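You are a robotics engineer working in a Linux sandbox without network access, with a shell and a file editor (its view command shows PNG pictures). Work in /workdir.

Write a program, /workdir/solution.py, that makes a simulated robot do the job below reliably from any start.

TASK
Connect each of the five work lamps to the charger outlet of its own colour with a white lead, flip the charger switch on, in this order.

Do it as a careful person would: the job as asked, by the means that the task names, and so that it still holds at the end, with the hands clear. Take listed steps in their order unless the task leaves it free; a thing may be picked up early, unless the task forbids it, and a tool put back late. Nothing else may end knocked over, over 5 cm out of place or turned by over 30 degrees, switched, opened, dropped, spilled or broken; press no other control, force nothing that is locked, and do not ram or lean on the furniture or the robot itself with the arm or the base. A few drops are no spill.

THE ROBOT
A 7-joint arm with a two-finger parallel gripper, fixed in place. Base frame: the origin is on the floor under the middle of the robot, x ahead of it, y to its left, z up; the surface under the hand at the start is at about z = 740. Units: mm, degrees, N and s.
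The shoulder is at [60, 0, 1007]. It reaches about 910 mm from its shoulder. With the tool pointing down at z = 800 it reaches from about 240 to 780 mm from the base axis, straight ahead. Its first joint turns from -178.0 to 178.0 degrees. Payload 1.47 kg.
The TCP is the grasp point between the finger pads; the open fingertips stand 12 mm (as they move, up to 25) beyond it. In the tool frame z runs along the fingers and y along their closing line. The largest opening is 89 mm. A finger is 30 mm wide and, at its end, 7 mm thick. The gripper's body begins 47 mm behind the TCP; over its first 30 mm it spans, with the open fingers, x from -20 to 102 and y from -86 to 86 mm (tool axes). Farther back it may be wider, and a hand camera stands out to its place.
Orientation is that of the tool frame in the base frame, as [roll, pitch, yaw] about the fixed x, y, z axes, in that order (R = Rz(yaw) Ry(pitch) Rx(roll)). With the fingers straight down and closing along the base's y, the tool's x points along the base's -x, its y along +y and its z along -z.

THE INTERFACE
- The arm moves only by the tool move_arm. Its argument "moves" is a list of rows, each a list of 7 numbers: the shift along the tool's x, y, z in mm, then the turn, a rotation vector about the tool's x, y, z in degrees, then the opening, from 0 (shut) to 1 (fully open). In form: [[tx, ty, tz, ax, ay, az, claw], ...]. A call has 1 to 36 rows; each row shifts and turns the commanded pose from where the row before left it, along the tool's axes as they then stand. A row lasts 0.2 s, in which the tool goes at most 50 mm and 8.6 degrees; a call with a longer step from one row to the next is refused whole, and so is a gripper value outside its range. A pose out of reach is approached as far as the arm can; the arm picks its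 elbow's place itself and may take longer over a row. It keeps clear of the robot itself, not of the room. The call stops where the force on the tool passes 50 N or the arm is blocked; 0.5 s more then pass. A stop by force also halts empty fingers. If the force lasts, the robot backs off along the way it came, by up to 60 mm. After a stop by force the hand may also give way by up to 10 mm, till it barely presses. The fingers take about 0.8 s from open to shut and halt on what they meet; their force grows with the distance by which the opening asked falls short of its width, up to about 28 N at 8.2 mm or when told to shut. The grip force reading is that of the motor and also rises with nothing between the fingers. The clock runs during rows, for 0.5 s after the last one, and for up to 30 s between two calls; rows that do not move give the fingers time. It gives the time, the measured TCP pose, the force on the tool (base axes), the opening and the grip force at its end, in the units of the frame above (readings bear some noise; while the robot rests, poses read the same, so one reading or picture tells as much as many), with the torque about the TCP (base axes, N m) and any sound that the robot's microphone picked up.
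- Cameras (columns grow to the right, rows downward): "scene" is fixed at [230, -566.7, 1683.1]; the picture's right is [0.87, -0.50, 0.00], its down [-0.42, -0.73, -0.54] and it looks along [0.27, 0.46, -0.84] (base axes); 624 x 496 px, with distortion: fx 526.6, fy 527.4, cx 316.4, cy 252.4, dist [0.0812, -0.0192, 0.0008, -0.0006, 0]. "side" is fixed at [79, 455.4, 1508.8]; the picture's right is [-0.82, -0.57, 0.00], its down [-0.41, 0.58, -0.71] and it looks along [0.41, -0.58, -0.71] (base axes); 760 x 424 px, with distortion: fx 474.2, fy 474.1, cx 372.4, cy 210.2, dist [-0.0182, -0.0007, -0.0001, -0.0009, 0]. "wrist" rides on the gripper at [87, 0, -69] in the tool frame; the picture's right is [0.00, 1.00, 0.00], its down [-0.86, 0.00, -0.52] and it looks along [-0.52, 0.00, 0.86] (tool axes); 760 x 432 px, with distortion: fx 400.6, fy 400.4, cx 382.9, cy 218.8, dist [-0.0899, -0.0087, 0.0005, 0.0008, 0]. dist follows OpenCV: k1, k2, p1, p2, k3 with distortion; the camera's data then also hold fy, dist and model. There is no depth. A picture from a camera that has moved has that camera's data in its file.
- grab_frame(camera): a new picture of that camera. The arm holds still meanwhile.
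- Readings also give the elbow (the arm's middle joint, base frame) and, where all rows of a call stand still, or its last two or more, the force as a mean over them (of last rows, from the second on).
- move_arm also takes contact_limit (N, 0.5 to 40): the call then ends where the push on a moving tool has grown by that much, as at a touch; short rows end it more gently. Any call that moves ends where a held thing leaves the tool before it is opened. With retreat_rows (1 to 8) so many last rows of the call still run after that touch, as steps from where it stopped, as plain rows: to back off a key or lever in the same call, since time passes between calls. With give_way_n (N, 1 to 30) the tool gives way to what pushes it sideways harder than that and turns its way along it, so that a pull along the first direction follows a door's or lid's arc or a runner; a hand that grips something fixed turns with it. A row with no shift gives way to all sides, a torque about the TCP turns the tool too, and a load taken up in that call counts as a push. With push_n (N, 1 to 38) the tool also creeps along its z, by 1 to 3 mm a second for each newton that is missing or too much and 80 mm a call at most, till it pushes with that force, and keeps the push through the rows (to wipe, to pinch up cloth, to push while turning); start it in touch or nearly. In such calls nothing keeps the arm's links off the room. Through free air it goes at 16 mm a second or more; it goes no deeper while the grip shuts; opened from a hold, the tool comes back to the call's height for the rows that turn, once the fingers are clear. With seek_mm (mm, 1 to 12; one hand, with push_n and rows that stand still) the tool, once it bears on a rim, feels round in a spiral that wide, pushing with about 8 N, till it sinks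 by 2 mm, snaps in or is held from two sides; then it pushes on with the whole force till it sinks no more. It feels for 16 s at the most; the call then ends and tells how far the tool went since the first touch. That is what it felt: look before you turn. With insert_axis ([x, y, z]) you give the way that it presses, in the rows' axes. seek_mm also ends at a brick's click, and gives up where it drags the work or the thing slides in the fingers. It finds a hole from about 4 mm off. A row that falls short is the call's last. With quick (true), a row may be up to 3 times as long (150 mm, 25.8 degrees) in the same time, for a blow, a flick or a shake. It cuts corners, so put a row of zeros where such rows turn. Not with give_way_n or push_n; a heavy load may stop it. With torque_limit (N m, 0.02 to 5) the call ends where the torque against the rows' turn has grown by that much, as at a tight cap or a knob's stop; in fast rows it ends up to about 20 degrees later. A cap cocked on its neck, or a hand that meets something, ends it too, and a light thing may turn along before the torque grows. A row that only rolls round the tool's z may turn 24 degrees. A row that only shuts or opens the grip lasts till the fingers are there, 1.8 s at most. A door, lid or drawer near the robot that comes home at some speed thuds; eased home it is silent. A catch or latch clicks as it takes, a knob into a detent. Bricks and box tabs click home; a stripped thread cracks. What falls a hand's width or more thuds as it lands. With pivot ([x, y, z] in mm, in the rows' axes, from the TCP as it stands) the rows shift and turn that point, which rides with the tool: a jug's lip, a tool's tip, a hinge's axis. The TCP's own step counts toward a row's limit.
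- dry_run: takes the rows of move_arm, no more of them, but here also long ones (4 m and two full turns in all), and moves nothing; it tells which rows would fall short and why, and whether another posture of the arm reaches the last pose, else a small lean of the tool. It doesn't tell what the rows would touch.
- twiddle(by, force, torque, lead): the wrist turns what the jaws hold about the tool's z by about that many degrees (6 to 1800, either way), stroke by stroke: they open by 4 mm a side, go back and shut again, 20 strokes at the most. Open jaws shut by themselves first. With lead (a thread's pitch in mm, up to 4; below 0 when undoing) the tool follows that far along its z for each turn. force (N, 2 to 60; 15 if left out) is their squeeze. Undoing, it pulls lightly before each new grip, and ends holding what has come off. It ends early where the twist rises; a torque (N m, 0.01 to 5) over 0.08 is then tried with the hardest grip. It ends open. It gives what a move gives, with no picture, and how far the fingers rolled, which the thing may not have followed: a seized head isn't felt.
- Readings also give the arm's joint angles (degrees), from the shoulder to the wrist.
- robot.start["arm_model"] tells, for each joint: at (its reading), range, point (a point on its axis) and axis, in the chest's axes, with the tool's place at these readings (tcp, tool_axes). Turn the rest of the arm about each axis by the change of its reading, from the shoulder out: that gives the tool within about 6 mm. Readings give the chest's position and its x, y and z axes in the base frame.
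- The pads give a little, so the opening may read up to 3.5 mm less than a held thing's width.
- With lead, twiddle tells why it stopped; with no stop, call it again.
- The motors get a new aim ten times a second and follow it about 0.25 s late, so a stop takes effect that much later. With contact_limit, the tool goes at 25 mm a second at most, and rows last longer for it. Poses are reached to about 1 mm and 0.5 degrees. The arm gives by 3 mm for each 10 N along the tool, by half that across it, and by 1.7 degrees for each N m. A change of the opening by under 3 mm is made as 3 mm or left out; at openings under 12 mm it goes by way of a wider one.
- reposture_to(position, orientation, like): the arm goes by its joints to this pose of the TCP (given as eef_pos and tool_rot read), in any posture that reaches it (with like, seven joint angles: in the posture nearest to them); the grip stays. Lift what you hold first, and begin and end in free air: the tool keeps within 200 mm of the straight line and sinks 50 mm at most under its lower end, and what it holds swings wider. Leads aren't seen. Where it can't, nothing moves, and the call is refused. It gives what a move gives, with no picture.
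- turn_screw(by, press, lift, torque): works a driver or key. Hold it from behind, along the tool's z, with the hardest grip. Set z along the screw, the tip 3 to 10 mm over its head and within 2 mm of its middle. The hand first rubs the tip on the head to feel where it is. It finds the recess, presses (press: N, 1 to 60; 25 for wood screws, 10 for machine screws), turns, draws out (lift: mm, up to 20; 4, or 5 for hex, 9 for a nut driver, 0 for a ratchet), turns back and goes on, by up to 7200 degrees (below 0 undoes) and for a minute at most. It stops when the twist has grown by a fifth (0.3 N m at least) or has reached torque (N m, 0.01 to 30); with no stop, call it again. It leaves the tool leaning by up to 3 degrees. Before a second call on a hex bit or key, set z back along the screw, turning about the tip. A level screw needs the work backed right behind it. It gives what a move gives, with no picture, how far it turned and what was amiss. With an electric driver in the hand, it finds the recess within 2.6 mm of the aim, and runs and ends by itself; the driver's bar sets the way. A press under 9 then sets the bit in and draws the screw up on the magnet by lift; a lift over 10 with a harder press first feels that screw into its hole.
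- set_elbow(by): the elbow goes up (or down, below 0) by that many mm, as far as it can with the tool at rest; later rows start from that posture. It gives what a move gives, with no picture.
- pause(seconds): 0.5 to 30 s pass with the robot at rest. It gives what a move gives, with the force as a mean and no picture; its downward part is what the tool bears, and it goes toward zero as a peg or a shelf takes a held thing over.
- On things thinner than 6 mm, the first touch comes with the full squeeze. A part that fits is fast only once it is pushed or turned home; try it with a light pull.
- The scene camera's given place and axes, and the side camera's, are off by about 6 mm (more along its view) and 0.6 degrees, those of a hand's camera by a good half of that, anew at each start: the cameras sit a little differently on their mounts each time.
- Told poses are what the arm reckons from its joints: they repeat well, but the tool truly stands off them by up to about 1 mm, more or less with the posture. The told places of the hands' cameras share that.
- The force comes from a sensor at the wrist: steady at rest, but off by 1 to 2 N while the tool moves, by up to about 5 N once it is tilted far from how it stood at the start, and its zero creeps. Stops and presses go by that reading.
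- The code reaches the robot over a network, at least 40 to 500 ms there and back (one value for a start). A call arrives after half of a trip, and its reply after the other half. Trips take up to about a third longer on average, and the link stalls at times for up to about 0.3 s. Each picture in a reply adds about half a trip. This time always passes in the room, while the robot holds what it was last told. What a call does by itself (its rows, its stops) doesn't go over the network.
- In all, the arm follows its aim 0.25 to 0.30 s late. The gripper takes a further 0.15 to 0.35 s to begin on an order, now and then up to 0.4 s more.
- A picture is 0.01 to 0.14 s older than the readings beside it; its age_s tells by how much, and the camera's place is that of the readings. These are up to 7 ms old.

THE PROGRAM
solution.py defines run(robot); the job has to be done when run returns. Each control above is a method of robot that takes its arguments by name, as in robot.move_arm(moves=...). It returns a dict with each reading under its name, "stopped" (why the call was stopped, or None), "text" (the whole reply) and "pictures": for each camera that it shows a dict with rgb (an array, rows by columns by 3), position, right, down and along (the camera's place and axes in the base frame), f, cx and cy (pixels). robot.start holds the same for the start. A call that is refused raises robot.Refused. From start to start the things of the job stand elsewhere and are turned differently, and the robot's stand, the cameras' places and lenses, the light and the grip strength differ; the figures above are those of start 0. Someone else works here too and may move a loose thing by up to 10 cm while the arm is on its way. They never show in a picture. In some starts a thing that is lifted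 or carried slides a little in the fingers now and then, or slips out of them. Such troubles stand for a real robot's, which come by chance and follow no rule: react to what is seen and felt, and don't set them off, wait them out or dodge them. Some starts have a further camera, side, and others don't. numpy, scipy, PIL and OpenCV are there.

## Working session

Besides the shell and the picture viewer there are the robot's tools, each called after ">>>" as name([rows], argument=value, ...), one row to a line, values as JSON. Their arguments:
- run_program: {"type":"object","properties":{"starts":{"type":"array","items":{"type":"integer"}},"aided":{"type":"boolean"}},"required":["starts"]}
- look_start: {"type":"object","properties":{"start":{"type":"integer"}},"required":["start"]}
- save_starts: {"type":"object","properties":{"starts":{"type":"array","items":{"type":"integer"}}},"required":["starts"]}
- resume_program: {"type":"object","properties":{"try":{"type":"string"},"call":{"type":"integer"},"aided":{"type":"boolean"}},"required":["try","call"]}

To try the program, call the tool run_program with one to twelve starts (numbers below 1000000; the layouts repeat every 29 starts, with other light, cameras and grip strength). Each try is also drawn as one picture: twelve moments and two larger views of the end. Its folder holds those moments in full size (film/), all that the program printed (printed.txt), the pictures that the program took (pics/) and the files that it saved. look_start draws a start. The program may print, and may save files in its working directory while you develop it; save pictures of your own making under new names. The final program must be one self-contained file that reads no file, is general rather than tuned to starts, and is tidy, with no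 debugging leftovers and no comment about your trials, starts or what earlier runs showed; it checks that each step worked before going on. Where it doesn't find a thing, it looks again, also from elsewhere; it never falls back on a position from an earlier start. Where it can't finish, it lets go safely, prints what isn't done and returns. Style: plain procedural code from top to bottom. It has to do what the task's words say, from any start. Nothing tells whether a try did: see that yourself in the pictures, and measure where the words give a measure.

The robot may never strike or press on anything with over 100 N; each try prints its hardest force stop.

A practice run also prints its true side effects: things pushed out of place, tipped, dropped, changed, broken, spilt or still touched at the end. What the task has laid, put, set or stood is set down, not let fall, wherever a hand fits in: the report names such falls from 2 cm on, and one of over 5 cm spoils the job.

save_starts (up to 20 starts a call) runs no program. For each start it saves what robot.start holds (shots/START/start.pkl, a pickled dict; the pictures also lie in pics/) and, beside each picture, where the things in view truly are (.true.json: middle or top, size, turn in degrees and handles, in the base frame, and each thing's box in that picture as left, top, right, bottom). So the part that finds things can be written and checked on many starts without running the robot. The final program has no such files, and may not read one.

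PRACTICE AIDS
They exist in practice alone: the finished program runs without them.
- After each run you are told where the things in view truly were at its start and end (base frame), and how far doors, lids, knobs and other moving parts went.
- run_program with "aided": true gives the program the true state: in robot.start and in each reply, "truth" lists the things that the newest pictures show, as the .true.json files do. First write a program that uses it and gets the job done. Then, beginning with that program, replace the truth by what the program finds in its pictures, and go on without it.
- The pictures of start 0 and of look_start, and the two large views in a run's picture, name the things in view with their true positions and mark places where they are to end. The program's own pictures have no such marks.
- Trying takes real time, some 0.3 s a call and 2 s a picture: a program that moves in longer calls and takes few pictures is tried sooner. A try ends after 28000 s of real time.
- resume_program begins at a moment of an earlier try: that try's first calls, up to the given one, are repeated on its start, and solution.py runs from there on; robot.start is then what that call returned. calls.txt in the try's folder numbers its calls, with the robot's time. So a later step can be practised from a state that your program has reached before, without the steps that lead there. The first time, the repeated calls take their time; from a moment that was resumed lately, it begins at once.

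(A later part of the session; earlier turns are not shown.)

```bash
cd /workdir; sed -n 1,420p dev/p6_job.py
```

```text
# ---------------------------------------------------------------- handling plugs

def survey(bot, wider=False):
    """Views of the table before the rack, in two rows."""
    lefts = np.array((-400.0, -110.0, 180.0, 470.0) if wider else (-230.0, 40.0, 310.0))
    places = np.vstack([beside(bot.charger, -110.0, lefts), beside(bot.charger, -280.0, lefts[::-1])])
    if offsets(bot.charger, bot.aim)[1] > 40:
        places = np.roll(places[::-1], len(lefts), axis=0)
    return look_down(bot, places, 430.0 if wider else 380.0)


def map_round(views, point):
    return table_map(views, *np.transpose([point - 80, point + 80]))


def look_over(bot, point):
    """The map round a point from straight over it, where hanging cables too show at their true places."""
    return map_round(look_down(bot, [point], 310.0), point)


def plug_grip(plug, yaw, ahead=-GRIP_BACK):
    """The pose that takes a lying plug, with the fingertips just over the table."""
    return np.r_[beside(plug, ahead, 0, FINGERTIP + 1.5), yaw, 0.0, 0.0]


def within_reach(grip):
    return 230 < np.linalg.norm(grip[:2] - SHOULDER) < 712 and wrist_can(grip)


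def cable_grips(bot, hold):
    """The poses in which the hand can take a cable that lies at a place."""
    grips = [np.r_[beside(hold, 0, 0, FINGERTIP + 0.6), wrap(hold.heading + side), 0.0, 0.0] for side in (0, 180)]
    grips = [grip for grip in grips if within_reach(grip) and hand_is_clear(bot, [grip], PLUG_OPENING)]
    return sorted(grips, key=lambda grip: abs(grip[3]))


def hover(bot, grip):
    """Go over a grip, near enough for a close look."""
    take_posture(bot, raised(grip, SAFE_HEIGHT - grip[2]))
    return move(bot, raised(grip, 65), opening=30.0)


def take(bot, grip, opening):
    """Come down to a grip from over it and shut the fingers; gives their opening, or 0 if they landed on something."""
    for height in (45, 16):
        move(bot, raised(grip, height), opening=opening)
        move(bot, grip, contact_limit=4)
        if present_pose(bot)[2] < grip[2] + 1.5:
            return set_opening(bot, 0.0)
    return 0.0


def holds_plug(bot):
    return bot.opening == 0 and bot.reply["width"] > 8


def let_go(bot, opening=PLUG_OPENING, **options):
    """Open the fingers a little and draw them off, up to the safe height; True if nothing held them back."""
    set_opening(bot, opening)
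    axes = tool_axes(bot.aim)
    back, clear = (bot.aim + np.r_[axes @ (3, 0, depth), 0, 0, 0] for depth in (-6, -40))
    return move(bot, back, clear, raised(clear, SAFE_HEIGHT - clear[2]), **options)


def set_down(bot, height):
    """Lower what the hand holds where it is and let go; if a cable clings to the fingers, slacken it and open wider."""
    if bot.opening == 0 and bot.reply["width"] > 0.8:
        move(bot, np.r_[bot.aim[:2], height, bot.aim[3:]], contact_limit=4)
    for opening in (PLUG_OPENING, 40.0, 60.0):
        if let_go(bot, opening, contact_limit=6):
            return
        move(bot, np.r_[bot.aim[:2] + 25 * unit(bearing(bot.reply["force"])), CARRY_HEIGHT, bot.aim[3:]], contact_limit=6)


def clutter(bot, plug, length):
    """The table's map without a plug and the first length of its cable; what wasn't seen counts as taken."""
    others = np.float32(bot.plan.white + ~bot.plan.seen)
    own = np.vstack([beside(plug, PLUG_TIP)[:2], plug.cable[:int(length / CABLE_STEP)]]) - bot.plan.origin
    return cv2.polylines(others, [np.int32(own[:, ::-1])], False, 0, 16)


def remoteness(bot, plug, points, trail=0.0):
    """How badly points lie for the arm, and for a lead that is held so far from its plug and may be fast at its other end."""
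    ahead, left = offsets(bot.charger, points)
    costs = np.maximum(np.abs(np.linalg.norm(points - SHOULDER, axis=1) - 490) - 190, 0) / 5
    costs += np.maximum(ahead + 115, 0) / 25 + np.maximum(np.abs(left - 40) - 370, 0) / 10
    if plug.anchor is not None:
        costs += np.maximum(np.linalg.norm(points - plug.anchor, axis=1) + trail + 50 - CABLE_LENGTH, 0) / 10
    return costs


def free_places(bot, plug, hold, trail):
    """Where to draw a hold on a lead so that its plug, trailing by so much, comes to lie free; the best first."""
    others = clutter(bot, plug, trail + 40)
    pulls = grid((-250, 250), (-250, 250), 20.0).reshape(-1, 2)
    ends, lengths = hold.at + pulls, np.linalg.norm(pulls, axis=1)
    span = np.linalg.norm(plug.at - ends, axis=1) + 1e-6
    rests = ends + (plug.at - ends) * np.minimum(trail / span, 1)[:, None]
    costs = (0.25 * map_values(bot.plan, others, np.linspace(hold.at + 0 * pulls, ends, 150)).mean(axis=0) + 1 / 150) * lengths
    costs += 30 * map_values(bot.plan, ndimage.uniform_filter(others, 70), rests) + np.maximum(trail + 90 - span, 0) / 10
    costs += (1 + pulls @ unit(hold.heading) / lengths) ** 2
    costs += remoteness(bot, plug, ends, trail) + remoteness(bot, plug, rests)
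    return ends[np.argsort(costs)[:60]]


def find_hold(bot, plug, plan, seen_from):
    """The free stretch of a plug's cable nearest to it where no grip has failed yet, with its distance along the lead."""
    for index in range(4, min(len(plug.cable) - 3, 58), 2):
        place = placed(plug.cable[index], bearing(plug.cable[index - 3] - plug.cable[index + 3]))
        if not cable_grips(bot, place) or any(np.linalg.norm(place.at - failed) < 22 for failed in bot.failed_holds[-6:]):
            continue
        if plan is None or np.linalg.norm(place.at - seen_from) > 50:
            seen_from = plug.cable[min(index + 6, len(plug.cable) - 1)]
            plan = look_over(bot, seen_from)
        hold = free_cable(plan, place)
        if hold and cable_grips(bot, hold):
            return hold, PLUG_TIP + CABLE_STEP * index
    return None, None


def draw_out(bot, plug, plan=None):
    """Draw a plug that the fingers can't get at to a free spot, by its cable.

    The hand stays low, so that the plug slides out from under other cables, but not near the rack, where those hang.
    """
    hold, trail = find_hold(bot, plug, plan, plug.at)
    if hold is None:
        return
    bot.failed_holds.append(hold.at)
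    for end, grip in itertools.product(free_places(bot, plug, hold, trail), cable_grips(bot, hold)):
        azimuth = bearing(end - SHOULDER)
        yaw = np.clip(grip[3] + np.clip(wrap(bearing(plug.at - end) - hold.heading), -60, 60), azimuth - 170, azimuth + 170)
        lift = 14 if offsets(bot.charger, [hold.at, end])[0].max() < -135 else 44
        way = [raised(grip, lift), np.r_[end, grip[2] + lift, yaw, 0.0, 0.0]]
        if hand_is_clear(bot, way, CABLE_OPENING):
            if hover(bot, grip) and take(bot, grip, CABLE_OPENING) > 0.8:
                if move(bot, *way, contact_limit=4, step=15.0):
                    bot.failed_holds.pop()
                else:
                    back = way[0] - bot.aim
                    move(bot, bot.aim + back * 35 / max(np.linalg.norm(back[:3]), 35))
            set_down(bot, grip[2] + 3)
            return


def carry_way(bot, start, end):
    """Poses from one place to another at carrying height, backing off from the rack where the turning hand needs it."""
    start, end = (np.r_[pose[:2], CARRY_HEIGHT, pose[3:]] for pose in (start, end))
    for room in (0.0, 70.0, 100.0, 130.0):
        way = [start]
        for pose in (start, end):
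            excess = max(offsets(bot.charger, pose)[0] + room, 0.0)
            way.append(pose - np.r_[excess * unit(bot.charger.heading), 0, 0, 0, 0])
        if hand_is_clear(bot, way + [end], 12.0):
            break
    return way + [end]


def lay_down(bot, plug, yaw):
    """Carry the held plug to a free spot and let go; it gets there from behind, so as to stay pointing at the rack.

    A lead coils up when it is pushed back against its cable or folded too narrowly, so such spots are avoided.
    """
    if holds_plug(bot):
        spots = beside(bot.charger, *grid((-240, -100), (-300, 380), 20.0).reshape(-1, 2).T)[:, :2]
        behind = spots - 60 * unit(bot.charger.heading)
        ahead, left = offsets(placed(bot.aim, bot.charger.heading), behind)
        costs = 30 * map_values(bot.plan, ndimage.uniform_filter(clutter(bot, plug, 120), 70), spots)
        costs += remoteness(bot, plug, behind, 100) + np.hypot(ahead, left) / 150 + np.maximum(-ahead - np.abs(left) / 2, 0) / 40
        if plug.anchor is not None:
            apart = offsets(placed(plug.anchor, bot.charger.heading), bot.aim)[1]
            costs += np.clip(100 - np.sign(apart) * (apart + left), 0, 150) / 50
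        best = np.argmin(costs)
        first, last = (np.r_[places[best], CARRY_HEIGHT, yaw, 0.0, 0.0] for places in (behind, spots))
        move(bot, *carry_way(bot, bot.aim, first), last, contact_limit=7, step=25.0)
    set_down(bot, TABLE + FINGERTIP + 1.5)


def lay_better(bot, plug, tries, plan=None):
    """Move a plug that can't go to its socket from where it lies: by a free part of itself if it has one, else by its cable.

    At every other try, a plug with no free part is taken by its upper half, over the cables that lie flat beside it.
    The camera stands out on the side of its tip, which lets the wrist turn it towards the rack from any heading.
    """
    plan = plan or look_over(bot, plug.at)
    found = find_again(bot, plan, plug)
    grips = []
    if found:
        azimuth = bearing(found.at - SHOULDER)
        yaw = azimuth + wrap(found.heading - azimuth)
        grips = [plug_grip(found, yaw, ahead) for ahead in (0, 10, -10, 20, -20) if room_beside(plan, found, (ahead - 18, ahead + 18))]
        grips += [raised(plug_grip(found, yaw, 0), OVER_CABLES)] * (tries % 2)
    grip = next((grip for grip in grips if within_reach(grip) and hand_is_clear(bot, [grip], PLUG_OPENING)), None)
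    if grip is None:
        draw_out(bot, plug, plan)
    elif hover(bot, grip) and 9.5 < take(bot, grip, PLUG_OPENING) < 18:
        lay_down(bot, plug, bot.charger.heading)
    else:
        let_go(bot)
        draw_out(bot, plug)


# ---------------------------------------------------------------- the rack and its lamps

def locate_charger(bot):
    """Sweep the table for the charger; the first pictures also serve to calibrate the camera."""
    for reach in (700.0, 540.0, 820.0):
        views = look_down(bot, [(reach, left) for left in (-300.0, -70.0, 160.0)])
        if not bot.camera_error.any():
            calibrate_camera(bot, views, bot.reply["width"])
            views = [read_picture(bot, view.picture) for view in views]
        bot.charger = find_charger(views)
        if bot.charger:
            return True
    return False


def locate_lamps(bot):
    """Find all lamps that stand on the table: from over the rack, then from before and behind it."""
    bot.lamps = {}
    for ahead in (45.0, -130.0, 150.0):
        views = look_down(bot, beside(bot.charger, ahead, (-235.0, 30.0, 280.0)))
        for colour in HUES:
            lamp = bot.lamps.get(colour) or find_lamp(views, bot.charger, colour)
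            if lamp:
                bot.lamps[colour] = lamp
        if len(bot.lamps) == len(HUES):
            return


def lamp_grip(lamp):
    """The pose that holds a lamp by the top of its upright, with the fingers slanting to reach far."""
    return pose_with(beside(lamp, 75, 0, 117), (0, 0, 20), lamp.heading, 35.0)


def lower_into_slot(bot, slot):
    """Lower the held lamp till it stands on the table in the slot, stepping off the guides and the rail."""
    ahead, left = -4.0, slot
    for _ in range(7):
        pose = lamp_grip(placed(beside(bot.charger, ahead, left), bot.charger.heading))
        move(bot, np.r_[pose[:2], bot.aim[2], pose[3:]])
        if bot.reply["width"] < 55:
            return False
        free = np.array(bot.reply["ft_torque"])
        move(bot, raised(pose, -4), contact_limit=10)
        above = present_pose(bot)[2] - pose[2]
        if above < 5:
            return True
        if above > 25:
            ahead -= 9
        else:
            left -= 2.0 * np.sign((bot.reply["ft_torque"] - free)[:2] @ unit(bot.charger.heading))
        move(bot, raised(bot.aim, 5))
    return False


def return_lamp(bot, colour, slot):
    """Stand a lamp in a slot, where the rail backs it while its plug is pushed in."""
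    lamp = find_lamp(look_down(bot, beside(bot.lamps[colour], 35, (-70.0, 70.0)), 340.0), bot.charger, colour)
    if lamp is None:
        return
    grip = lamp_grip(lamp)
    ahead, height = (112, 70) if offsets(bot.charger, lamp.at)[0] > 20 else (-130, 46)
    way = [grip] + [lamp_grip(placed(beside(bot.charger, depth, slot), bot.charger.heading)) for depth in (ahead, -4)]
    way = [raised(pose, height) for pose in way]
    move(bot, raised(grip, 90), opening=77.0)
    if move(bot, raised(grip, 45)) and move(bot, grip, contact_limit=8) and set_opening(bot, 0.0) > 55:
        if move(bot, *way, step=20.0) and not lower_into_slot(bot, slot) and bot.reply["width"] > 55:
            move(bot, *way[::-1], step=20.0)
        if bot.aim[2] > grip[2] + 8 and bot.reply["width"] > 55:
            move(bot, raised(bot.aim, grip[2] - 4 - bot.aim[2]), contact_limit=10)
    set_opening(bot, 76.0)
    rise(bot)


def clear_slot(bot, slot):
    """Move away the plugs that lie where a lamp is to stand, or too close before that place."""
    for tries in range(4):
        find_leads(bot, survey(bot))
        places = [offsets(bot.charger, plug.at) for plug in bot.plugs]
        near = [plug for plug, (ahead, left) in zip(bot.plugs, places) if ahead > -24 and abs(left - slot) < 55 and plug.score > 0.6]
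        if not near:
            return
        lay_better(bot, near[0], tries)


def arrange_lamps(bot):
    """Find the lamps, and put those outside the rack's slots that still need their plug into free slots near their outlets."""
    while True:
        locate_lamps(bot)
        slots = {colour: slot_of(bot.charger, lamp) for colour, lamp in bot.lamps.items()}
        astray = [colour for colour, slot in slots.items() if slot is None and (colour, "lamp") not in bot.pushed]
        free = [slot for slot in SLOTS if slot not in slots.values()]
        if not astray or bot.lamp_moves >= MOST_LAMP_MOVES:
            return
        rows, columns = linear_sum_assignment([[(slot - bot.charger.outlets[colour]) ** 2 for slot in free] for colour in astray])
        for row, column in zip(rows, columns):
            clear_slot(bot, free[column])
            return_lamp(bot, astray[row], free[column])
            bot.lamp_moves += 1


# ---------------------------------------------------------------- plugging in

def socket_poses(socket):
    """The hand's rough poses at a socket: with the wrist wound either way round, as far as it can be there."""
    poses = [np.r_[beside(socket, -20), socket.heading + side] for side in (180, -180)]
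    return [pose for pose in poses if overwind(pose) < 21 and wrist_can(pose)]


def wrist_plans(bot, plug, socket):
    """The ways (effort, yaw at the plug, yaw at the socket) in which the wrist can take a plug to a socket."""
    plans = []
    if hand_is_clear(bot, [plug_grip(plug, plug.heading + 180)], PLUG_OPENING):
        for end, extra in itertools.product(socket_poses(socket), (-360, 0, 360)):
            turn = wrap(socket.heading - plug.heading) + extra
            grip = plug_grip(plug, end[3] - turn)
            if abs(turn) < 215 and within_reach(grip):
                plans.append((abs(turn) + overwind(grip) + 2 * overwind(end), grip[3], end[3]))
    return sorted(plans)


def cover(plugs, line):
    """About how many of the plugs a cable along a line would cover."""
    return np.exp(-(distance_to([plug.at for plug in plugs], line) / 35) ** 2).sum()


def connected_course(sockets):
    """Roughly where a connected lead lies: straight out from both sockets, then in a V."""
    middle = placed((sockets[0].at + sockets[1].at) / 2, sockets[0].heading)
    depth = 75 + np.sqrt(max((CABLE_LENGTH / 2 - 40) ** 2 - np.sum((sockets[0].at - middle.at) ** 2), 0))
    return [*beside(sockets[0], (0, -75)), beside(middle, -depth), *beside(sockets[1], (-75, 0))]


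def best_start(bot, lead, colour, leads):
    """How a lead is best begun for a colour: its plug and socket, the effort, and the harm to each of the leads."""
    ways = []
    for (first, second), kind in itertools.product(((0, 1), (1, 0)), ("lamp", "outlet")):
        plugs = lead.plugs[first], lead.plugs[second]
        sockets = socket_place(bot, (colour, kind)), socket_place(bot, other_end((colour, kind)))
        trips = [[beside(plug, 0), *beside(socket, (-75, 0))] for plug, socket in zip(plugs, sockets)]
        turns = [wrap(socket.heading - plug.heading) for plug, socket in zip(plugs, sockets)]
        lengths = [np.linalg.norm(plug.at - socket.at) for plug, socket in zip(plugs, sockets)]
        covered = [not plug_is_free(bot.plan, plug) for plug in plugs]
        awkward = [not wrist_plans(bot, plug, socket) for plug, socket in zip(plugs, sockets)]
        turning = lead.turning * (second - first) + turns[1] - turns[0]
        looped = abs(turning + 180 * np.sign(offsets(sockets[0], sockets[1].at)[1])) > 180
        effort = ((1.3 * lengths[0] + lengths[1]) / 500) ** 2 + 0.8 * looped + 0.3 * bot.setbacks.count((colour, kind))
        effort += 1.2 * (covered[0] or awkward[0]) + 0.4 * covered[1] + 0.8 * awkward[1] + cover(plugs[1:], trips[0])
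        effort += 0.5 * (len(socket_poses(sockets[1])) < 2)
        harms = [cover(other.plugs, connected_course(sockets)) + 0.5 * sum(cover(other.plugs, trip) for trip in trips) for other in leads]
        ways.append(SimpleNamespace(plug=plugs[0], socket=(colour, kind), effort=effort, harms=harms))
    return min(ways, key=lambda way: way.effort)


def choose_plug(bot, leads):
    """The loose plug to move next and its socket.

    A begun lead comes first. Else leads get their colours and their order so that cables stay off loose plugs.
    """
    for lead in leads:
        if lead.socket:
            return lead.plugs[0], other_end(lead.socket)
    colours = [colour for colour in bot.lamps if (colour, "lamp") not in bot.plugged and (colour, "outlet") not in bot.plugged]
    starts = [[best_start(bot, lead, colour, leads) for colour in colours] for lead in leads]
    count = min(len(leads), len(colours))
    if not count:
        return None, None

    def cost(scheme):
        order = scheme[0]
        return sum(starts[lead][colour].effort + sum(starts[lead][colour].harms[later] for later in order[index + 1:])
                   for index, (lead, colour) in enumerate(zip(*scheme)))

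    schemes = itertools.product(itertools.permutations(range(len(leads)), count), itertools.permutations(range(len(colours)), count))
    order, chosen = min(schemes, key=cost)
    start = starts[order[0]][chosen[0]]
    return start.plug, start.socket


def plug_pose(socket, gap, tip, yaw, lean, tilt=0.0):
    """The pose that holds a plug before a socket, with this gap between its tip and the face."""
    return pose_with(beside(socket, -gap, 0, SOCKET_HEIGHT), tip, yaw, tilt, lean)


def tip_is_caught(bot):
    """Whether the tip of the held plug sits in a hole, so that it can't be eased back and down."""
    start = bot.aim
    eased = start - np.r_[2 * unit(bot.charger.heading), 0, 0, 0, 0]
    move(bot, eased)
    free = bot.reply["force"][2]
    move(bot, raised(eased, -4))
    caught = bot.reply["force"][2] - free > 2
    move(bot, start)
    return caught


def push_home(bot, hole, pitch, yaw, lean):
    """Get a plug home that has met the socket's face or hole without a snap; False if it doesn't go in.

    Beside the hole it feels its way in. Stuck in the hole it is let go, taken squarely and pushed harder.
    """
    if not tip_is_caught(bot):
        reply = bot.robot.move_arm(moves=[[0] * 7] * 5, push_n=24, seek_mm=5, insert_axis=plug_axis(pitch).tolist())
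        keep_reply(bot, reply, bot.aim)
        bot.aim = present_pose(bot)
        if not bot.snapped and not tip_is_caught(bot):
            move(bot, bot.aim - np.r_[30 * unit(hole.heading), 0, 0, 0, 0], step=10.0)
            return False
    for force in (32, 36, 40):
        if bot.snapped or not holds_plug(bot):
            break
        set_opening(bot, PLUG_OPENING)
        move(bot, plug_pose(hole, -5, HELD_TIP, yaw, lean), step=10.0)
        if set_opening(bot, 0.0) > 8:
            move(bot, plug_pose(hole, -34, HELD_TIP, yaw, lean), contact_limit=force, step=2.0)
    return bot.snapped or holds_plug(bot)


def insert(bot, name, tip, yaw, lean):
```

```bash
cd /workdir; sed -n 420,580p dev/p6_job.py; cat dev/p5_motion.py
```

```text
def insert(bot, name, tip, yaw, lean):
    """From before a socket, aim the held plug at its hole and push it in; True if it went home."""
    socket = socket_place(bot, name)
    for gap, side in ((17, 0), (12, 0), (26, 0), (20, 5), (20, -5)):
        guess = placed(beside(socket, 0, side), socket.heading)
        if not move(bot, plug_pose(guess, gap, tip, yaw, lean), contact_limit=7) or not holds_plug(bot):
            return False
        view = look(bot)
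        tint = chroma(view, bot.charger, name[0])
        hole = find_hole(view, tint, guess)
        if hole:
            break
    tries = bot.setbacks.count(name)
    if not hole and not tries:
        return False
    hole = hole or socket
    tip, pitch = (tip, 0.0) if tries % 3 == 2 else measure_held_plug(view, tint, present_pose(bot), tip)
    tilt = -min(pitch, 30)
    backed = placed(beside(hole, -offsets(bot.charger, hole.at)[0]), hole.heading)
    move(bot, plug_pose(hole, 8, tip, yaw, lean, tilt), plug_pose(hole, 2, tip, yaw, lean, tilt), step=10.0)
    bot.snapped = False
    move(bot, plug_pose(backed, -22, tip, yaw, lean, tilt), contact_limit=22, step=4.0)
    return bot.snapped or (holds_plug(bot) and push_home(bot, backed, pitch, yaw, lean))


def plug_in(bot, plug, name):
    """Take a plug to the named socket; True if it went home. If not, it's left lying better for a new grip.

    A plug with a cable close by is moved first; at every other try it is taken where it lies, by its upper half.
    """
    socket, tries = socket_place(bot, name), bot.setbacks.count(name)
    plan = look_over(bot, plug.at)
    found = find_again(bot, plan, plug)
    if found is None and not tries:
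        return False
    free = found and plug_is_free(plan, found)
    plans = wrist_plans(bot, found, socket) if free or (found and tries % 2 and heading_is_sure(plan, found)) else []
    if not plans:
        lay_better(bot, plug, tries, plan)
        return False

    _, yaw, final = plans[0]
    if not hover(bot, plug_grip(found, yaw)):
        lay_better(bot, plug, tries)
        return False
    close = find_again(bot, map_round([look(bot)], found.at), found) or (tries and found)
    if not close:
        return False
    grip = raised(plug_grip(close, yaw + wrap(close.heading - found.heading)), 0 if free else OVER_CABLES)
    for lean in -np.sign(socket.at[1]) * np.array([0.0, 8.0, 15.0, 22.0, 28.0]):
        before, beyond = (plug_pose(socket, gap, HELD_TIP, final, lean) for gap in (50, -24))
        if can_reach(bot, grip, *carry_way(bot, grip, before), before, beyond):
            break
    else:
        lay_better(bot, plug, tries)
        return False

    width = take(bot, grip, PLUG_OPENING)
    if not 9.5 < width < (18 if free else 13.5):
        let_go(bot)
        if width or tries:
            draw_out(bot, plug)
        return False
    pose = present_pose(bot)
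    tip = (beside(close, PLUG_TIP, 0, max(width / 2, PLUG_HEIGHT)) - pose[:3]) @ tool_axes(pose) * (1, 0, 1)
    before, near = (plug_pose(socket, gap, tip, final, lean) for gap in (50, 35))
    if move(bot, *carry_way(bot, grip, before), near, contact_limit=7, step=25.0) and insert(bot, name, tip, final, lean):
        let_go(bot)
        return True
    lay_down(bot, plug, final)
    return False


def connect_lamps(bot):
    """Move plug after plug, looking anew before each, till every lamp is joined to its outlet.

    Where no lead can be made out, look wider, and then move apart what looks like plugs.
    """
    blind = 0
    while len(bot.setbacks) < MOST_SETBACKS and blind < 9:
        views = survey(bot, wider=blind % 2 == 1)
        in_place = [lamp_in_place(views, bot.charger, colour, lamp) for colour, lamp in bot.lamps.items()]
        if sum(in_place) < len(HUES) or blind == 2:
            arrange_lamps(bot)
            views = survey(bot)
        bot.plugged = [socket for socket in bot.pushed if socket[0] in bot.lamps and plug_seen_in(views, socket_place(bot, socket))]
        if len(bot.plugged) == 2 * len(HUES):
            return
        plug, socket = choose_plug(bot, find_leads(bot, views))
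        blind = blind + 1 if plug is None else 0
        likely = [plug for plug in bot.plugs if plug.score > 0.48]
        if plug is not None and plug_in(bot, plug, socket):
            bot.pushed.add(socket)
        elif plug is not None:
            bot.setbacks.append(socket)
        elif blind > 1 and likely:
            lay_better(bot, likely[blind // 2 % len(likely)], blind)


# ---------------------------------------------------------------- the switch

def switch_is_on(bot):
    """Whether the switch's dark knob has gone over and the pilot light, dark while off, is lit."""
    view = look_down(bot, [beside(bot.charger, SWITCH[0] - 10, SWITCH[1] - 7)], 330.0)[0]
    lefts = SWITCH[1] + np.arange(-26.0, 12.1, 0.5)
    flanks = np.array([sample(view, view.brightness, beside(bot.charger, SWITCH[0] + side, lefts, 86)) for side in (-7, 7)]).min(axis=0)
    knob = lefts[flanks <= (flanks.min() + flanks.max()) / 2].mean()
    pilot = sample(view, view.brightness, beside(bot.charger, *(PILOT_LIGHT + grid((-4, 4), (-4, 3)).reshape(-1, 2)).T, CHARGER_HEIGHT))
    return knob < SWITCH[1] - 9 and np.percentile(pilot, 5) > 0.75 * np.median(pilot)


def switch_on(bot):
    """Slide the switch over with the edge of the shut fingers."""
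    for force in (16, 28, 40):
        start, end = (pose_with(beside(bot.charger, SWITCH[0], SWITCH[1] + left, CHARGER_HEIGHT + 8), (0, 0, FINGERTIP),
                                bot.charger.heading + 90, 0.0, -25.0) for left in (33, -4))
        take_posture(bot, raised(start, SAFE_HEIGHT - start[2]))
        set_opening(bot, 0.0)
        if move(bot, raised(start, 25)) and move(bot, start, contact_limit=6):
            move(bot, end, contact_limit=force, step=3.0)
            move(bot, start)
        if switch_is_on(bot):
            return True
    return False


# ---------------------------------------------------------------- the job

def do_job(bot):
    """Connect the lamps, then switch on; gives what is left undone, or None."""
    if not locate_charger(bot):
        return "the charger wasn't found."
    arrange_lamps(bot)
    connect_lamps(bot)
    missing = [colour for colour in HUES if not {(colour, "lamp"), (colour, "outlet")} <= set(bot.plugged)]
    if missing:
        return "these lamps aren't connected, so the charger stays off: " + ", ".join(missing)
    if not switch_on(bot):
        return "all lamps are connected, but the charger isn't switched on."
    return None


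def run(robot):
    start = robot.start
    axes = Rotation.from_euler("xyz", start["tool_rot"], degrees=True).as_matrix()
    bot = SimpleNamespace(
        robot=robot, reply=start, opening=FULL_OPENING, camera_error=np.zeros(6),
        camera_offset=start["pictures"]["wrist"]["position"] - np.array(start["eef_pos"]) - axes @ CAMERA_AT,
        charger=None, lamps={}, leads=[], plugs=[], plan=None, pushed=set(), plugged=[], setbacks=[], failed_holds=[], lamp_moves=0, snapped=False)
    bot.aim = present_pose(bot)
    try:
        undone = do_job(bot)
    except robot.Refused as refusal:
        undone = f"the robot refused a call ({refusal})"
        if bot.opening == 0:
            move(bot, np.r_[bot.aim[:2], TABLE + FINGERTIP + 3, bot.aim[3:]], contact_limit=4)
            let_go(bot, min(bot.reply["width"] + 10, FULL_OPENING))
    rise(bot)
    print("Not done: " + undone if undone else "Done: all five lamps are connected and the charger is on.")
# ---------------------------------------------------------------- moving the arm
# A pose is [x, y, z, yaw, tilt, lean]. With no tilt or lean the fingers point down and the camera stands out
# towards the bearing yaw. Tilt swings the fingers towards the camera's side, lean along their closing line.
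# Yaw isn't wrapped, so that it also tells which way round the wrist is wound.

def tool_axes(pose):
    yaw, tilt, lean = pose[3:]
    return Rotation.from_euler("ZXY", [yaw, lean, -tilt], degrees=True).as_matrix() @ np.diag([1.0, -1.0, -1.0])


def pose_with(point, in_tool, yaw, tilt=0.0, lean=0.0):
    """The pose that brings a point of the tool frame to a base-frame point."""
    pose = np.array([0, 0, 0, yaw, tilt, lean], float)
    pose[:3] = point - tool_axes(pose) @ in_tool
    return pose


def raised(pose, by):
    return pose + (0, 0, by, 0, 0, 0)


def present_pose(bot):
    position = np.array(bot.reply["eef_pos"], float)
    axes = Rotation.from_euler("xyz", bot.reply["tool_rot"], degrees=True).as_matrix()
    yaw, lean, tilt = Rotation.from_matrix(axes @ np.diag([1.0, -1.0, -1.0])).as_euler("ZXY", degrees=True)
    wound = bearing(position[:2] - SHOULDER) - bot.reply["joint angles"][6]
    return np.r_[position, wound + wrap(yaw - wound), -tilt, lean]


def path_through(poses, step=45.0, turn=8.0):
    path = [poses[0]]
    for start, end in zip(poses, poses[1:]):
        change = end - start
        count = int(max(np.linalg.norm(change[:3]) / step, np.linalg.norm(change[3:]) / turn)) + 1
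        path.extend(np.linspace(start, end, count + 1)[1:])
    return path


def rows_along(path, opening):
    rows = []
    for start, end in zip(path, path[1:]):
        back = tool_axes(start).T
        turn = Rotation.from_matrix(back @ tool_axes(end)).as_rotvec(degrees=True)
        rows.append([float(value) for value in (*(back @ (end[:3] - start[:3])), *turn, opening / FULL_OPENING)])
    return rows


def keep_reply(bot, reply, aim):
    """Note a reply, any snap heard in it and the commanded pose; True if the call ran to its end.

    Rows count from the commanded pose. It differs from the measured one only under load.
    """
    bot.reply = reply
    bot.snapped = bot.snapped or "snap" in reply["text"]
    here = present_pose(bot)
    whole = not reply["stopped"] and "out of reach" not in reply["text"]
    astray = (np.abs(here - aim) > (2, 2, 2, 1, 1, 1)).any() and np.linalg.norm(reply["force"]) < 2
    bot.aim = aim if whole and not astray else here
    return whole


def move(bot, *poses, opening=None, step=45.0, **options):
    """Go through the poses in straight lines; True if the last one was reached."""
    if opening is not None:
        bot.opening = opening
    path = path_through([bot.aim, *poses, poses[-1]], step)
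    for first in range(0, len(path) - 1, 36):
        part = path[first:first + 37]
        if not keep_reply(bot, bot.robot.move_arm(moves=rows_along(part, bot.opening), **options), part[-1]):
            return False
    return True


def set_opening(bot, opening):
    """Open or shut the fingers where they are; gives the opening that they reached."""
    move(bot, bot.aim, opening=opening)
    return bot.reply["width"]


def can_reach(bot, *poses):
    """Whether the arm can follow straight lines through the poses from where it is."""
    rows = rows_along(path_through([bot.aim, *poses], 150.0, 30.0), bot.opening)
    return "would fall short" not in bot.robot.dry_run(moves=rows[:36])["text"]


def hand_is_clear(bot, poses, opening):
    """Whether the hand stays off the charger, the lamps and the seated plugs along straight lines through the poses."""
    fingers = [(16, opening / 2 + wide, depth) for wide, depth in ((7, 24), (12, 6), (17, -12), (24, -24), (35, -31), (43, -36), (48, -42))]
    layers = [((-thick, thick), wide, depth) for thick, wide, depth in fingers] + [((-20, 104), 58, -47), ((-40, 104), 58, -77)]
    hand = np.vstack([corners((np.linspace(*span, 12), np.linspace(-wide, wide, 12), (depth,))) for span, wide, depth in layers])
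    points = np.vstack([pose[:3] + hand @ tool_axes(pose).T for pose in path_through(list(poses), 15.0, 15.0)])
    points = points[points[:, 2] < TABLE + 160]
    knob = ((SWITCH[0] - 8, SWITCH[0] + 8), (SWITCH[1] - 22, SWITCH[1] + 8), (0, 88))
    things = [(bot.charger, (((0, 105), (-122, 122), (0, CHARGER_HEIGHT)), knob))]
    things += [(lamp, LAMP_PARTS) for lamp in bot.lamps.values()]
    things += [(socket_place(bot, socket), (((-36, 0), (-6, 6), (0, SOCKET_HEIGHT + 6)),)) for socket in bot.plugged]
    for thing, parts in things:
        local = np.c_[np.transpose(offsets(thing, points)), points[:, 2] - TABLE]
        for part in np.array(parts, float):
            if ((local > part[:, 0] - 3) & (local < part[:, 1] + 3)).all(axis=1).any():
                return False
    return True


def rise(bot):
    """Go straight up till the hand is over everything on the table."""
    for _ in range(3):
        if bot.aim[2] < SAFE_HEIGHT - 25:
            move(bot, raised(bot.aim, SAFE_HEIGHT - bot.aim[2]))


def overwind(pose):
    """By how much a pose would turn the wrist's last joint past its end, were the elbow upright."""
    return max(abs(bearing(pose[:2] - SHOULDER) - pose[3]) - 175, 0.0)


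def wrist_can(pose):
    """Whether swinging the elbow makes up for a pose's overwind; the farther out, the less it can."""
    return overwind(pose) <= min((830 - np.linalg.norm(pose[:2] - SHOULDER)) / 8, 42)


def take_posture(bot, pose):
    """Go by the joints to a pose high over the table, as far as the wrist turns with the elbow upright."""
    rise(bot)
    azimuth = bearing(pose[:2] - SHOULDER)
    pose = np.r_[pose[:3], np.clip(pose[3], azimuth - 170, azimuth + 170), pose[4:]]
    like = [azimuth, 10.0, 0.0, 110.0, 0.0, 70.0, azimuth - pose[3]]
    orientation = Rotation.from_matrix(tool_axes(pose)).as_euler("xyz", degrees=True)
    try:
        reply = bot.robot.reposture_to(position=pose[:3].tolist(), orientation=orientation.tolist(), like=like)
    except bot.robot.Refused:
        move(bot, pose)
        return
    keep_reply(bot, reply, pose)
    bot.aim = bot.aim + (0, 0, 0, 360 * round((present_pose(bot)[3] - bot.aim[3]) / 360), 0, 0)


def look_down(bot, places, height=380.0):
    """Views straight down from over each of the places, beginning at the nearer end of the list."""
    poses = [pose_with(np.r_[place[:2], TABLE + height], CAMERA_AT, 0.0, CAMERA_TILT) for place in places]
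    if np.linalg.norm(poses[-1][:2] - bot.aim[:2]) < np.linalg.norm(poses[0][:2] - bot.aim[:2]):
        poses.reverse()
    take_posture(bot, poses[0])
    if bot.opening < FULL_OPENING:
        set_opening(bot, FULL_OPENING)
    views = [look(bot)]
    for pose in poses[1:]:
        move(bot, pose)
        views.append(look(bot))
    return views
```

```bash
cd /workdir; cat dev/p3_rack.py dev/p4_leads.py
```

```text
# ---------------------------------------------------------------- finding the charger and the lamps

def mean_over_views(views, images, points):
    """The mean of per-view images over a set of points (last axis but one), as far as the views hold them."""
    total = sum(sample(view, image, points).sum(axis=-1) for view, image in zip(views, images))
    count = sum(sample(view, np.ones(image.shape), points).sum(axis=-1) for view, image in zip(views, images))
    return total / np.maximum(count, 0.8 * points.shape[-2])


def label_parts(charger):
    """The five colour labels on the charger's top."""
    return [beside(charger, *corners(((5, 22), (left - 19, left + 19))).T, CHARGER_HEIGHT) for left in OUTLETS]


def find_charger(views):
    """The charger's place, by its row of labels, with the colour of each outlet; None if the views don't show it."""
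    labels = np.array([(ahead, left + side) for left in OUTLETS for ahead in (10, 19) for side in (-14, 0, 14)])
    casing = np.array([(ahead, left) for ahead in (2, 28, 40) for left in np.arange(-110, 111, 22)]
                      + [(14, left) for left in np.arange(-110, 111, 44)])
    tinted = [cv2.GaussianBlur(np.float32(view.coloured), (0, 0), 1.5) for view in views]
    blank = [cv2.GaussianBlur(np.float32((view.saturation < 0.2) & (view.brightness > 1)), (0, 0), 1.5) for view in views]
    middle = np.mean([view.position[:2] for view in views], axis=0)
    places = middle + grid((-200, 200), (-450, 450), 4.0).reshape(-1, 2)
    places = np.c_[places, np.zeros(len(places))]
    for images, ahead in ((tinted, 14), (blank, 34)):
        places = places[mean_over_views(views, images, places[:, None] + (ahead, 0, TABLE + CHARGER_HEIGHT)) > 0.3]
    if not len(places):
        return None
    best, charger = 0.6, None
    for heading in np.arange(-12.0, 12.1, 4.0):
        rack = placed((0, 0), heading)
        score = np.ones(len(places))
        for images, spots in ((tinted, labels), (blank, casing)):
            score *= mean_over_views(views, images, places[:, None] + beside(rack, *spots.T, CHARGER_HEIGHT))
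        if score.max() ** 0.5 > best:
            best, charger = score.max() ** 0.5, placed(places[score.argmax()], heading)
    if charger is None:
        return None

    def shape(numbers, view):
        return [(part - view.position) @ view.axes.T for part in label_parts(placed(numbers, numbers[2]))]

    seen = [(view, np.float32(view.coloured), on_level(view, charger, (0, 34), (-116, 116), CHARGER_HEIGHT)) for view in views]
    numbers = fit_outline(shape, np.r_[charger.at, charger.heading], seen, np.full(3, 0.01))
    charger = placed(numbers, numbers[2])

    tones = []
    for left in OUTLETS:
        masks = [on_level(view, charger, (9, 20), (left - 15, left + 15), CHARGER_HEIGHT) & view.coloured for view in views]
        hues = np.concatenate([view.hue[mask] for view, mask in zip(views, masks)])
        saturations = np.concatenate([view.saturation[mask] for view, mask in zip(views, masks)])
        if not len(hues):
            return None
        strong = saturations >= np.percentile(saturations, 70)
        tones.append((np.median((hues[strong] + 60) % 360) - 60, np.median(saturations[strong])))
    _, order = linear_sum_assignment([[wrap(hue - tone[0]) ** 2 for tone in tones] for hue in HUES.values()])
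    charger.outlets = {colour: OUTLETS[index] for colour, index in zip(HUES, order)}
    charger.tones = {colour: tones[index] for colour, index in zip(HUES, order)}
    charger.score = best
    return charger


def on_level(view, thing, ahead, left, height):
    """The pixels that show a level rectangle beside a thing."""
    outline = beside(thing, *grid(ahead, left, 2.0).reshape(-1, 2).T, height)
    mask = np.zeros(view.hue.shape, np.uint8)
    cv2.fillConvexPoly(mask, cv2.convexHull(np.int32(np.round(np.stack(project(view, outline), axis=1)))), 1)
    return mask > 0


def colour_match(view, charger, colour):
    """How fully each pixel has the colour of one of the charger's labels."""
    apart = {name: np.abs(wrap(view.hue - tone[0])) for name, tone in charger.tones.items()}
    nearest = apart[colour] <= np.minimum(np.min(list(apart.values()), axis=0), 22)
    return (nearest & view.coloured) * np.clip((view.saturation / charger.tones[colour][1] - 0.55) / 0.3, 0, 1)


def find_lamp(views, charger, colour):
    """The place of the lamp of a colour, or None if the views don't show it standing."""
    matches = [colour_match(view, charger, colour) for view in views]
    body = np.vstack([corners(((4, 30, 56), (-28, 0, 28), (6, 50))), corners(((82,), (-28, 0, 28), (6, 60, 126)))])
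    around = np.vstack([corners(((-30, 125), (-25, 0, 25), (0,))), corners(((10, 45, 80), (-65, 65), (40,)))])
    places = beside(charger, *grid((-300, 260), (-480, 560), 6.0).reshape(-1, 2).T) - (0, 0, TABLE)
    places = places[mean_over_views(views, matches, places[:, None] + (25, 0, TABLE + 50)) > 0.1]
    best, guess = 0.38, None
    for turn in (0.0, -20.0, 20.0, -40.0, 40.0) if len(places) else ():
        lamp = placed((0, 0), charger.heading + turn)
        score = mean_over_views(views, matches, places[:, None] + beside(lamp, *body.T)) - 0.002 * abs(turn)
        score -= 0.6 * mean_over_views(views, matches, places[:, None] + beside(lamp, *around.T))
        if score.max() > best:
            best, guess = score.max(), np.r_[places[score.argmax(), :2], lamp.heading]
    if guess is None:
        return None

    def shape(numbers, view):
        lamp = placed(numbers, numbers[2])
        return [(beside(lamp, *corners(part).T) - view.position) @ view.axes.T for part in LAMP_PARTS[:2]]

    seen = [(view, np.float32(match > 0), (match > 0) | view.mat) for view, match in zip(views, matches)]
    numbers = fit_outline(shape, guess, seen, np.full(3, 0.01))
    return placed(numbers, numbers[2], score=best)


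def lamp_in_place(views, charger, colour, lamp):
    """Whether the views show the lamp's front where it was last known to be, and the table free before it."""
    front = beside(lamp, *corners(((2,), (-26, -18, 18, 26), (12, 24, 46))).T)
    before = beside(lamp, *corners(((-11,), (-26, -18, 18, 26), (0,))).T)
    matches = [colour_match(view, charger, colour) > 0 for view in views]
    return mean_over_views(views, matches, front) > 0.6 and mean_over_views(views, matches, before) < 0.4


def slot_of(charger, lamp):
    """The rack's slot in which a lamp stands, or None."""
    ahead, left = offsets(charger, lamp.at)
    slot = min(SLOTS, key=lambda middle: abs(middle - left))
    return slot if -35 < ahead < 12 and abs(left - slot) < 7 and abs(lamp.heading - charger.heading) < 6 else None


def socket_place(bot, socket):
    """Where a socket, named by (colour, "lamp" or "outlet"), opens."""
    colour, kind = socket
    if kind == "outlet":
        return placed(beside(bot.charger, 0, bot.charger.outlets[colour]), bot.charger.heading)
    lamp = bot.lamps[colour]
    return placed(lamp.at, (lamp if slot_of(bot.charger, lamp) is None else bot.charger).heading)


def chroma(view, charger, colour):
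    """How strongly each pixel is tinted with the hue of one of the charger's labels."""
    return view.saturation * view.brightness * np.maximum(np.cos(np.radians(2 * wrap(view.hue - charger.tones[colour][0]).clip(-45, 45))), 0)


def find_hole(view, tint, socket):
    """The round colourless hole that shows in a tinted face near a socket's expected place, or None."""
    level = placed((0, 0), socket.heading)
    angles = np.radians(np.arange(0, 360, 15))

    def ring(centres, radius):
        spots = beside(level, 0, radius * np.cos(angles), radius * np.sin(angles)) - (0, 0, TABLE)
        return sample(view, tint, centres[:, None] + spots)

    centres = beside(socket, *grid((-24, 16), (-7, 7), 0.25).reshape(-1, 2).T, SOCKET_HEIGHT)
    outside = ring(centres, 4.6)
    face = np.percentile(outside, 75, axis=1) + 0.03
    scores = (np.minimum(outside, face[:, None]).mean(axis=1) - ring(centres, 3.0).mean(axis=1) - 0.5 * ring(centres, 1.2).mean(axis=1)) / face
    if scores.max() < 0.5:
        return None
    good = scores > scores.max() - 0.04
    return placed(centres[good].mean(axis=0), socket.heading, score=scores.max())


def measure_held_plug(view, tint, pose, tip):
    """Where the held plug's tip is in the tool frame, and by how much it points down.

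    Seen slantwise from behind, a plug that dips looks shorter from the end of its sleeve to its front edge.
    """
    across, towards_camera = np.array([[-0.7, 0, -0.71], [0.71, 0, -0.7]])
    middle = tip + (PLUG_TIP, 0, 0)
    strip = grid((-32, 22), (-5, 5), 0.25)
    points = pose[:3] + (middle + strip[..., :1] * across + strip[..., 1:] * (0, 1, 0)) @ tool_axes(pose).T
    marks, rise_of = strip[:, 0, 0], np.repeat([1 / 8, -1 / 8], 8)
    tinted = sample(view, tint, points[:, [4, -5]]).max(axis=1)
    colouring = np.convolve(tinted, rise_of, "same") * (marks > 0)
    if colouring.max() <= 0.3 * tinted.max():
        return tip, 0.0
    front = marks[colouring.argmax()]

    widths = np.clip(np.clip((sample(view, view.white, points) - 0.3) / 0.4, 0, 1).sum(axis=1) / 4, 4.2, 7.6)
    widening = np.convolve(widths, rise_of, "same") * (marks > front - 34) * (marks < -6)
    length = front - marks[widening.argmax()]
    pitch = 54.5 - np.degrees(np.arcsin(min(length / 38.6, 1)))
    pitch = pitch if widening.max() > 1.5 and pitch > 4 else 0.0
    shift = front + 2.65 - unit(45 - pitch) @ (PLUG_HEIGHT, PLUG_SEATED)
    middle = middle + (shift - np.clip(shift, -0.7, 0.7)) * across + 0.22 * pitch * towards_camera
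    return middle + PLUG_TIP * plug_axis(pitch), pitch


def plug_axis(pitch):
    return np.array([-np.cos(np.radians(pitch)), 0.0, np.sin(np.radians(pitch))])


def plug_seen_in(views, socket):
    """Whether the views show a plug's body standing out from a socket."""
    body = beside(socket, *corners(((-8, -13, -18, -23), (-3, 0, 3), (SOCKET_HEIGHT + 2,))).T)
    return mean_over_views(views, [view.white * ~view.coloured for view in views], body) > 0.55


# ---------------------------------------------------------------- finding the leads

def table_map(views, first, second, favourite=None):
    """How white the table is over a rectangle, in 1 mm cells, each from the views that look down on it best."""
    coarse = grid(first, second, 4.0)
    points = np.dstack([coarse, np.full(coarse.shape[:2], TABLE + PLUG_HEIGHT)])
    white, total = 0.0, 1e-9

    def finer(values):
        return cv2.resize(values.astype(np.float32), None, fx=4, fy=4)

    for view in views:
        columns, rows = map(finer, project(view, points))
        sight = points - view.position
        weight = finer((sight[..., 2] ** 2 / (sight ** 2).sum(axis=-1)) ** 12 * (1e5 if view is favourite else 1))
        weight *= cv2.remap(np.uint8(view.open), columns, rows, cv2.INTER_NEAREST)
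        white += weight * cv2.remap(np.float32(view.white), columns, rows, cv2.INTER_LINEAR)
        total += weight
    return SimpleNamespace(origin=coarse[0, 0] - 1.5, white=white / total, seen=total > 1e-8)


def map_values(plan, image, points):
    cells = np.moveaxis(points[..., :2] - plan.origin, -1, 0)
    return ndimage.map_coordinates(image, cells, order=1, output=float)


def plug_scores(plan, centres, heading):
    """How much the map looks like a plug with this heading at each of the centres: 1 at best."""
    ahead, left = grid((-36, 30), (-10, 10), 2.0).reshape(-1, 2).T
    half_width = np.interp(ahead, (-24, -14, -12, 13, 15, 21, 24), (2.2, 4.6, 6.8, 6.8, 2.3, 2.2, -2.0))
    outline = np.clip(0.5 + (half_width - np.abs(left)) / 3, 0, 1)
    patch = np.outer(ahead, unit(heading)) + np.outer(left, unit(heading + 90))
    excess = map_values(plan, plan.white, centres[:, None] + patch) - outline
    missing = np.minimum(excess, 0) ** 2 @ np.where(ahead > 14, 0.3, 1.0)
    return 1 - (missing + 0.25 * (np.maximum(excess, 0) ** 2).sum(axis=1)) / 30


def off_the_rack(bot, points):
    """Which points are neither on the rack nor on a plug in a socket."""
    ahead, left = offsets(bot.charger, points)
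    free = (ahead < np.where(np.abs(left) < 150, -5, 6)) | (ahead > 110) | (left < SLOTS[0] - 45) | (left > SLOTS[-1] + 45)
    for socket in bot.plugged:
        ahead, left = offsets(socket_place(bot, socket), points)
        free &= (ahead < -26) | (np.abs(left) > 18)
    return free


def find_plugs(bot, plan):
    """What looks like loose plugs on the table, the clearest first."""
    thick = cv2.distanceTransform(np.uint8(plan.white > 0.45), cv2.DIST_L2, 5)
    centres = plan.origin + 2 * np.argwhere(((thick > 4.8) & (thick < 12.0))[::2, ::2])
    centres = centres[off_the_rack(bot, centres)]
    if not len(centres):
        return []
    headings = np.arange(0.0, 360.0, 7.5)
    scores = np.array([plug_scores(plan, centres, heading) for heading in headings])
    plugs = []
    while scores.max() > 0.35 and len(plugs) < 12:
        turn, index = np.unravel_index(scores.argmax(), scores.shape)
        near = centres[index] + grid((-1.5, 1.5), (-1.5, 1.5), 0.5).reshape(-1, 2)
        finer = headings[turn] + np.arange(-6.0, 6.1, 1.5)
        fine = np.array([plug_scores(plan, near, heading) for heading in finer])
        turn, index = np.unravel_index(fine.argmax(), fine.shape)
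        plugs.append(placed(near[index], wrap(finer[turn]), score=fine.max(), cable=None, anchor=None))
        ahead, left = offsets(plugs[-1], centres)
        scores[:, (np.abs(ahead) < 24) & (np.abs(left) < 9)] = 0
    return plugs


def follow_cable(plan, start, plugs):
    """Follow the cable behind a plug along many smooth ways at once.

    Gives, for each of the plugs, the cost and the points of the best way that ends in it after a lead's length.
    The likeliest first stretch of the cable is noted in the plug it starts from.
    """
    step, turns = CABLE_STEP, np.radians([-28, -18, -10, -4, 0, 4, 10, 18, 28])
    cable = np.where(plan.seen, np.minimum(1.4 * cv2.GaussianBlur(plan.white, (0, 0), 1.0), 1), 0.7)
    ways = beside(start, -PLUG_TIP)[None, None, :2]
    angles, costs = np.radians([start.heading + 180]), np.zeros(1)
    best = [(np.inf, None)] * len(plugs)
    for count in range(1, int((CABLE_LENGTH + 40) / step)):
        parents = np.repeat(np.arange(len(ways)), len(turns))
        bends = np.tile(turns, len(ways))
        angles = angles[parents] + bends
        points = ways[parents, -1] + step * np.stack([np.cos(angles), np.sin(angles)], axis=1)
        costs = costs[parents] + 1 - map_values(plan, cable, points) + 2.5 * bends ** 2
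        order = np.argsort(costs)
        states = np.round(np.c_[points / 2, np.degrees(angles) % 360 / 10][order]) @ (1e6, 1e2, 1)
        keep = order[np.sort(np.unique(states, return_index=True)[1])[:600]]
        ways = np.concatenate([ways[parents[keep]], points[keep, None]], axis=1)
        angles, costs = angles[keep], costs[keep]
        if count * step <= 200:
            start.cable = ways[0]
        if count * step < CABLE_LENGTH - 50:
            continue
        for index, plug in enumerate(plugs):
            miss = np.linalg.norm(ways[:, -1] - beside(plug, -PLUG_TIP)[:2], axis=1)
            askew = wrap(np.degrees(angles) - plug.heading)
            totals = costs + (miss / 4) ** 2 + (askew / 20) ** 2 + ((count * step - CABLE_LENGTH) / 12) ** 2
            if totals.min() < best[index][0]:
                best[index] = (totals.min(), ways[totals.argmin()])
    return best


def best_pairs(costs, spare, most):
    """The cheapest way to join ends in at most so many pairs, where an end left single costs its spare value."""
    def search(ends, left):
        if len(ends) < 2 or not left:
            return sum(spare[end] for end in ends), []
        first, rest = ends[0], ends[1:]
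        total, pairs = search(rest, left)
        options = [(total + spare[first], pairs)]
        for other in rest:
            if costs[first, other] < spare[first] + spare[other]:
                total, pairs = search(tuple(end for end in rest if end != other), left - 1)
                options.append((total + costs[first, other], pairs + [(first, other)]))
        return min(options)

    search = functools.cache(search)
    return search(tuple(range(len(spare))), most)[1]


def same_place(plug, other):
    return np.linalg.norm(plug.at - other.at) < 12 and abs(wrap(plug.heading - other.heading)) < 25


def find_leads(bot, views):
    """The leads that still have a loose plug.

    Each has its loose plugs, the socket that holds its other end (or None), and the angle by which its cable turns.
    """
    centres = np.array([view.position[:2] for view in views])
    area = list(zip(centres.min(axis=0) - (200, 330), centres.max(axis=0) + (190, 330)))
    plan = table_map(views, *area)
    held = [socket for socket in bot.plugged if other_end(socket) not in bot.plugged]
    loose = 2 * len(HUES) - len(bot.plugged)
    plugs = find_plugs(bot, plan)[:loose + 2]
    traces = [follow_cable(plan, plug, plugs) for plug in plugs]
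    for socket in held:
        place = socket_place(bot, socket)
        view = min(views, key=lambda view: np.linalg.norm(view.position[:2] - place.at))
        sight = beside(place, -PLUG_SEATED, 0, SOCKET_HEIGHT) - view.position
        shown = view.position + sight * (TABLE + PLUG_HEIGHT - view.position[2]) / sight[2]
        traces.append(follow_cable(table_map(views, *area, favourite=view), placed(shown, place.heading), plugs))

    count = len(plugs)
    traced = np.full((len(traces), len(traces)), np.inf)
    traced[:, :count] = [[min(cost, 70.0) for cost, _ in trace] for trace in traces]
    traced = np.minimum(traced, traced.T)
    costs = traced.copy()
    for first, second in itertools.combinations(range(count), 2):
        costs[first, second] += min(np.linalg.norm(plugs[first].at - plugs[second].at), 100) / 25
    for lead in bot.leads:
        ends = [index for index, plug in enumerate(plugs) if any(same_place(plug, known) for known in lead.plugs)]
        ends += [count + index for index, socket in enumerate(held) if socket == lead.socket]
        if len(ends) == 2:
            costs[ends[0], ends[1]] -= 3
    spare = [100 * (plug.score - 0.5) for plug in plugs] + [63.0] * len(held)
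    pairs = best_pairs(costs, spare, (loose + len(held)) // 2)

    doubtful = [pair for pair in pairs if traced[pair] > 30]
    by_elimination = len(doubtful) == 1 and 2 * len(pairs) == loose + len(held)
    leads = []
    for first, second in pairs:
        if (first, second) in doubtful and not by_elimination:
            continue
        ends = [plugs[end] for end in (first, second) if end < count]
        cable = traces[second][first][1][::-1]
        if second < count and traces[first][second][0] < traces[second][first][0]:
            cable = traces[first][second][1]
        if (first, second) not in doubtful:
            for plug, way in zip(ends, (cable, cable[::-1])):
                plug.cable = way
        socket = held[second - count] if second >= count else None
        ends[0].anchor = socket and socket_place(bot, socket).at
        turning = np.degrees(np.unwrap(np.arctan2(*np.diff(cable, axis=0).T[::-1])))
        leads.append(SimpleNamespace(plugs=ends, socket=socket, turning=turning[-1] - turning[0], cost=traced[first, second]))
    bot.leads, bot.plan, bot.plugs = leads, plan, plugs
    return leads


def find_again(bot, plan, plug):
    """The plug as a closer map shows it, or None if it isn't there."""
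    return next((found for found in find_plugs(bot, plan) if same_place(found, plug)), None)


def heading_is_sure(plan, plug):
    """Whether a plug fits the map much better than it would the other way round."""
    near = plug.at + grid((-6, 6), (-6, 6)).reshape(-1, 2)
    return plug.score > plug_scores(plan, near, plug.heading + 180).max() + 0.15


def room_beside(plan, plug, stretch, width=21):
    """Whether no cable or other plug lies within a width of a stretch of a plug."""
    ahead, left = grid(stretch, (-width, width)).reshape(-1, 2).T
    zone = np.abs(left) > np.interp(ahead, (-23, -16, 15, 18), (6.5, 10.5, 10.5, 7.0))
    return (map_values(plan, plan.white, beside(plug, ahead[zone], left[zone])) > 0.45).sum() < 4


def plug_is_free(plan, plug):
    """Whether the fingers can come down and shut on a plug, and nothing lies across its tip."""
    return room_beside(plan, plug, (-26, 11)) and room_beside(plan, plug, (12, 18), 12)


def free_cable(plan, place):
    """The cable's middle near a place if the fingers have room on both its sides there, else None."""
    trials = [placed(beside(place, 0, left), place.heading + turn) for left in np.arange(-7, 7.1) for turn in range(-12, 13, 4)]
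    hold = max(trials, key=lambda trial: map_values(plan, plan.white, beside(trial, np.arange(-16, 17), np.c_[[-1, 1]])).mean())
    middle, *sides = (map_values(plan, plan.white, beside(hold, *grid((-17, 17), span).reshape(-1, 2).T))
                      for span in ((0, 0), (6, 17), (-17, -6)))
    return hold if middle.mean() > 0.6 and (np.array(sides) > 0.45).sum() < 3 else None


def other_end(socket):
    return socket[0], "outlet" if socket[1] == "lamp" else "lamp"
```

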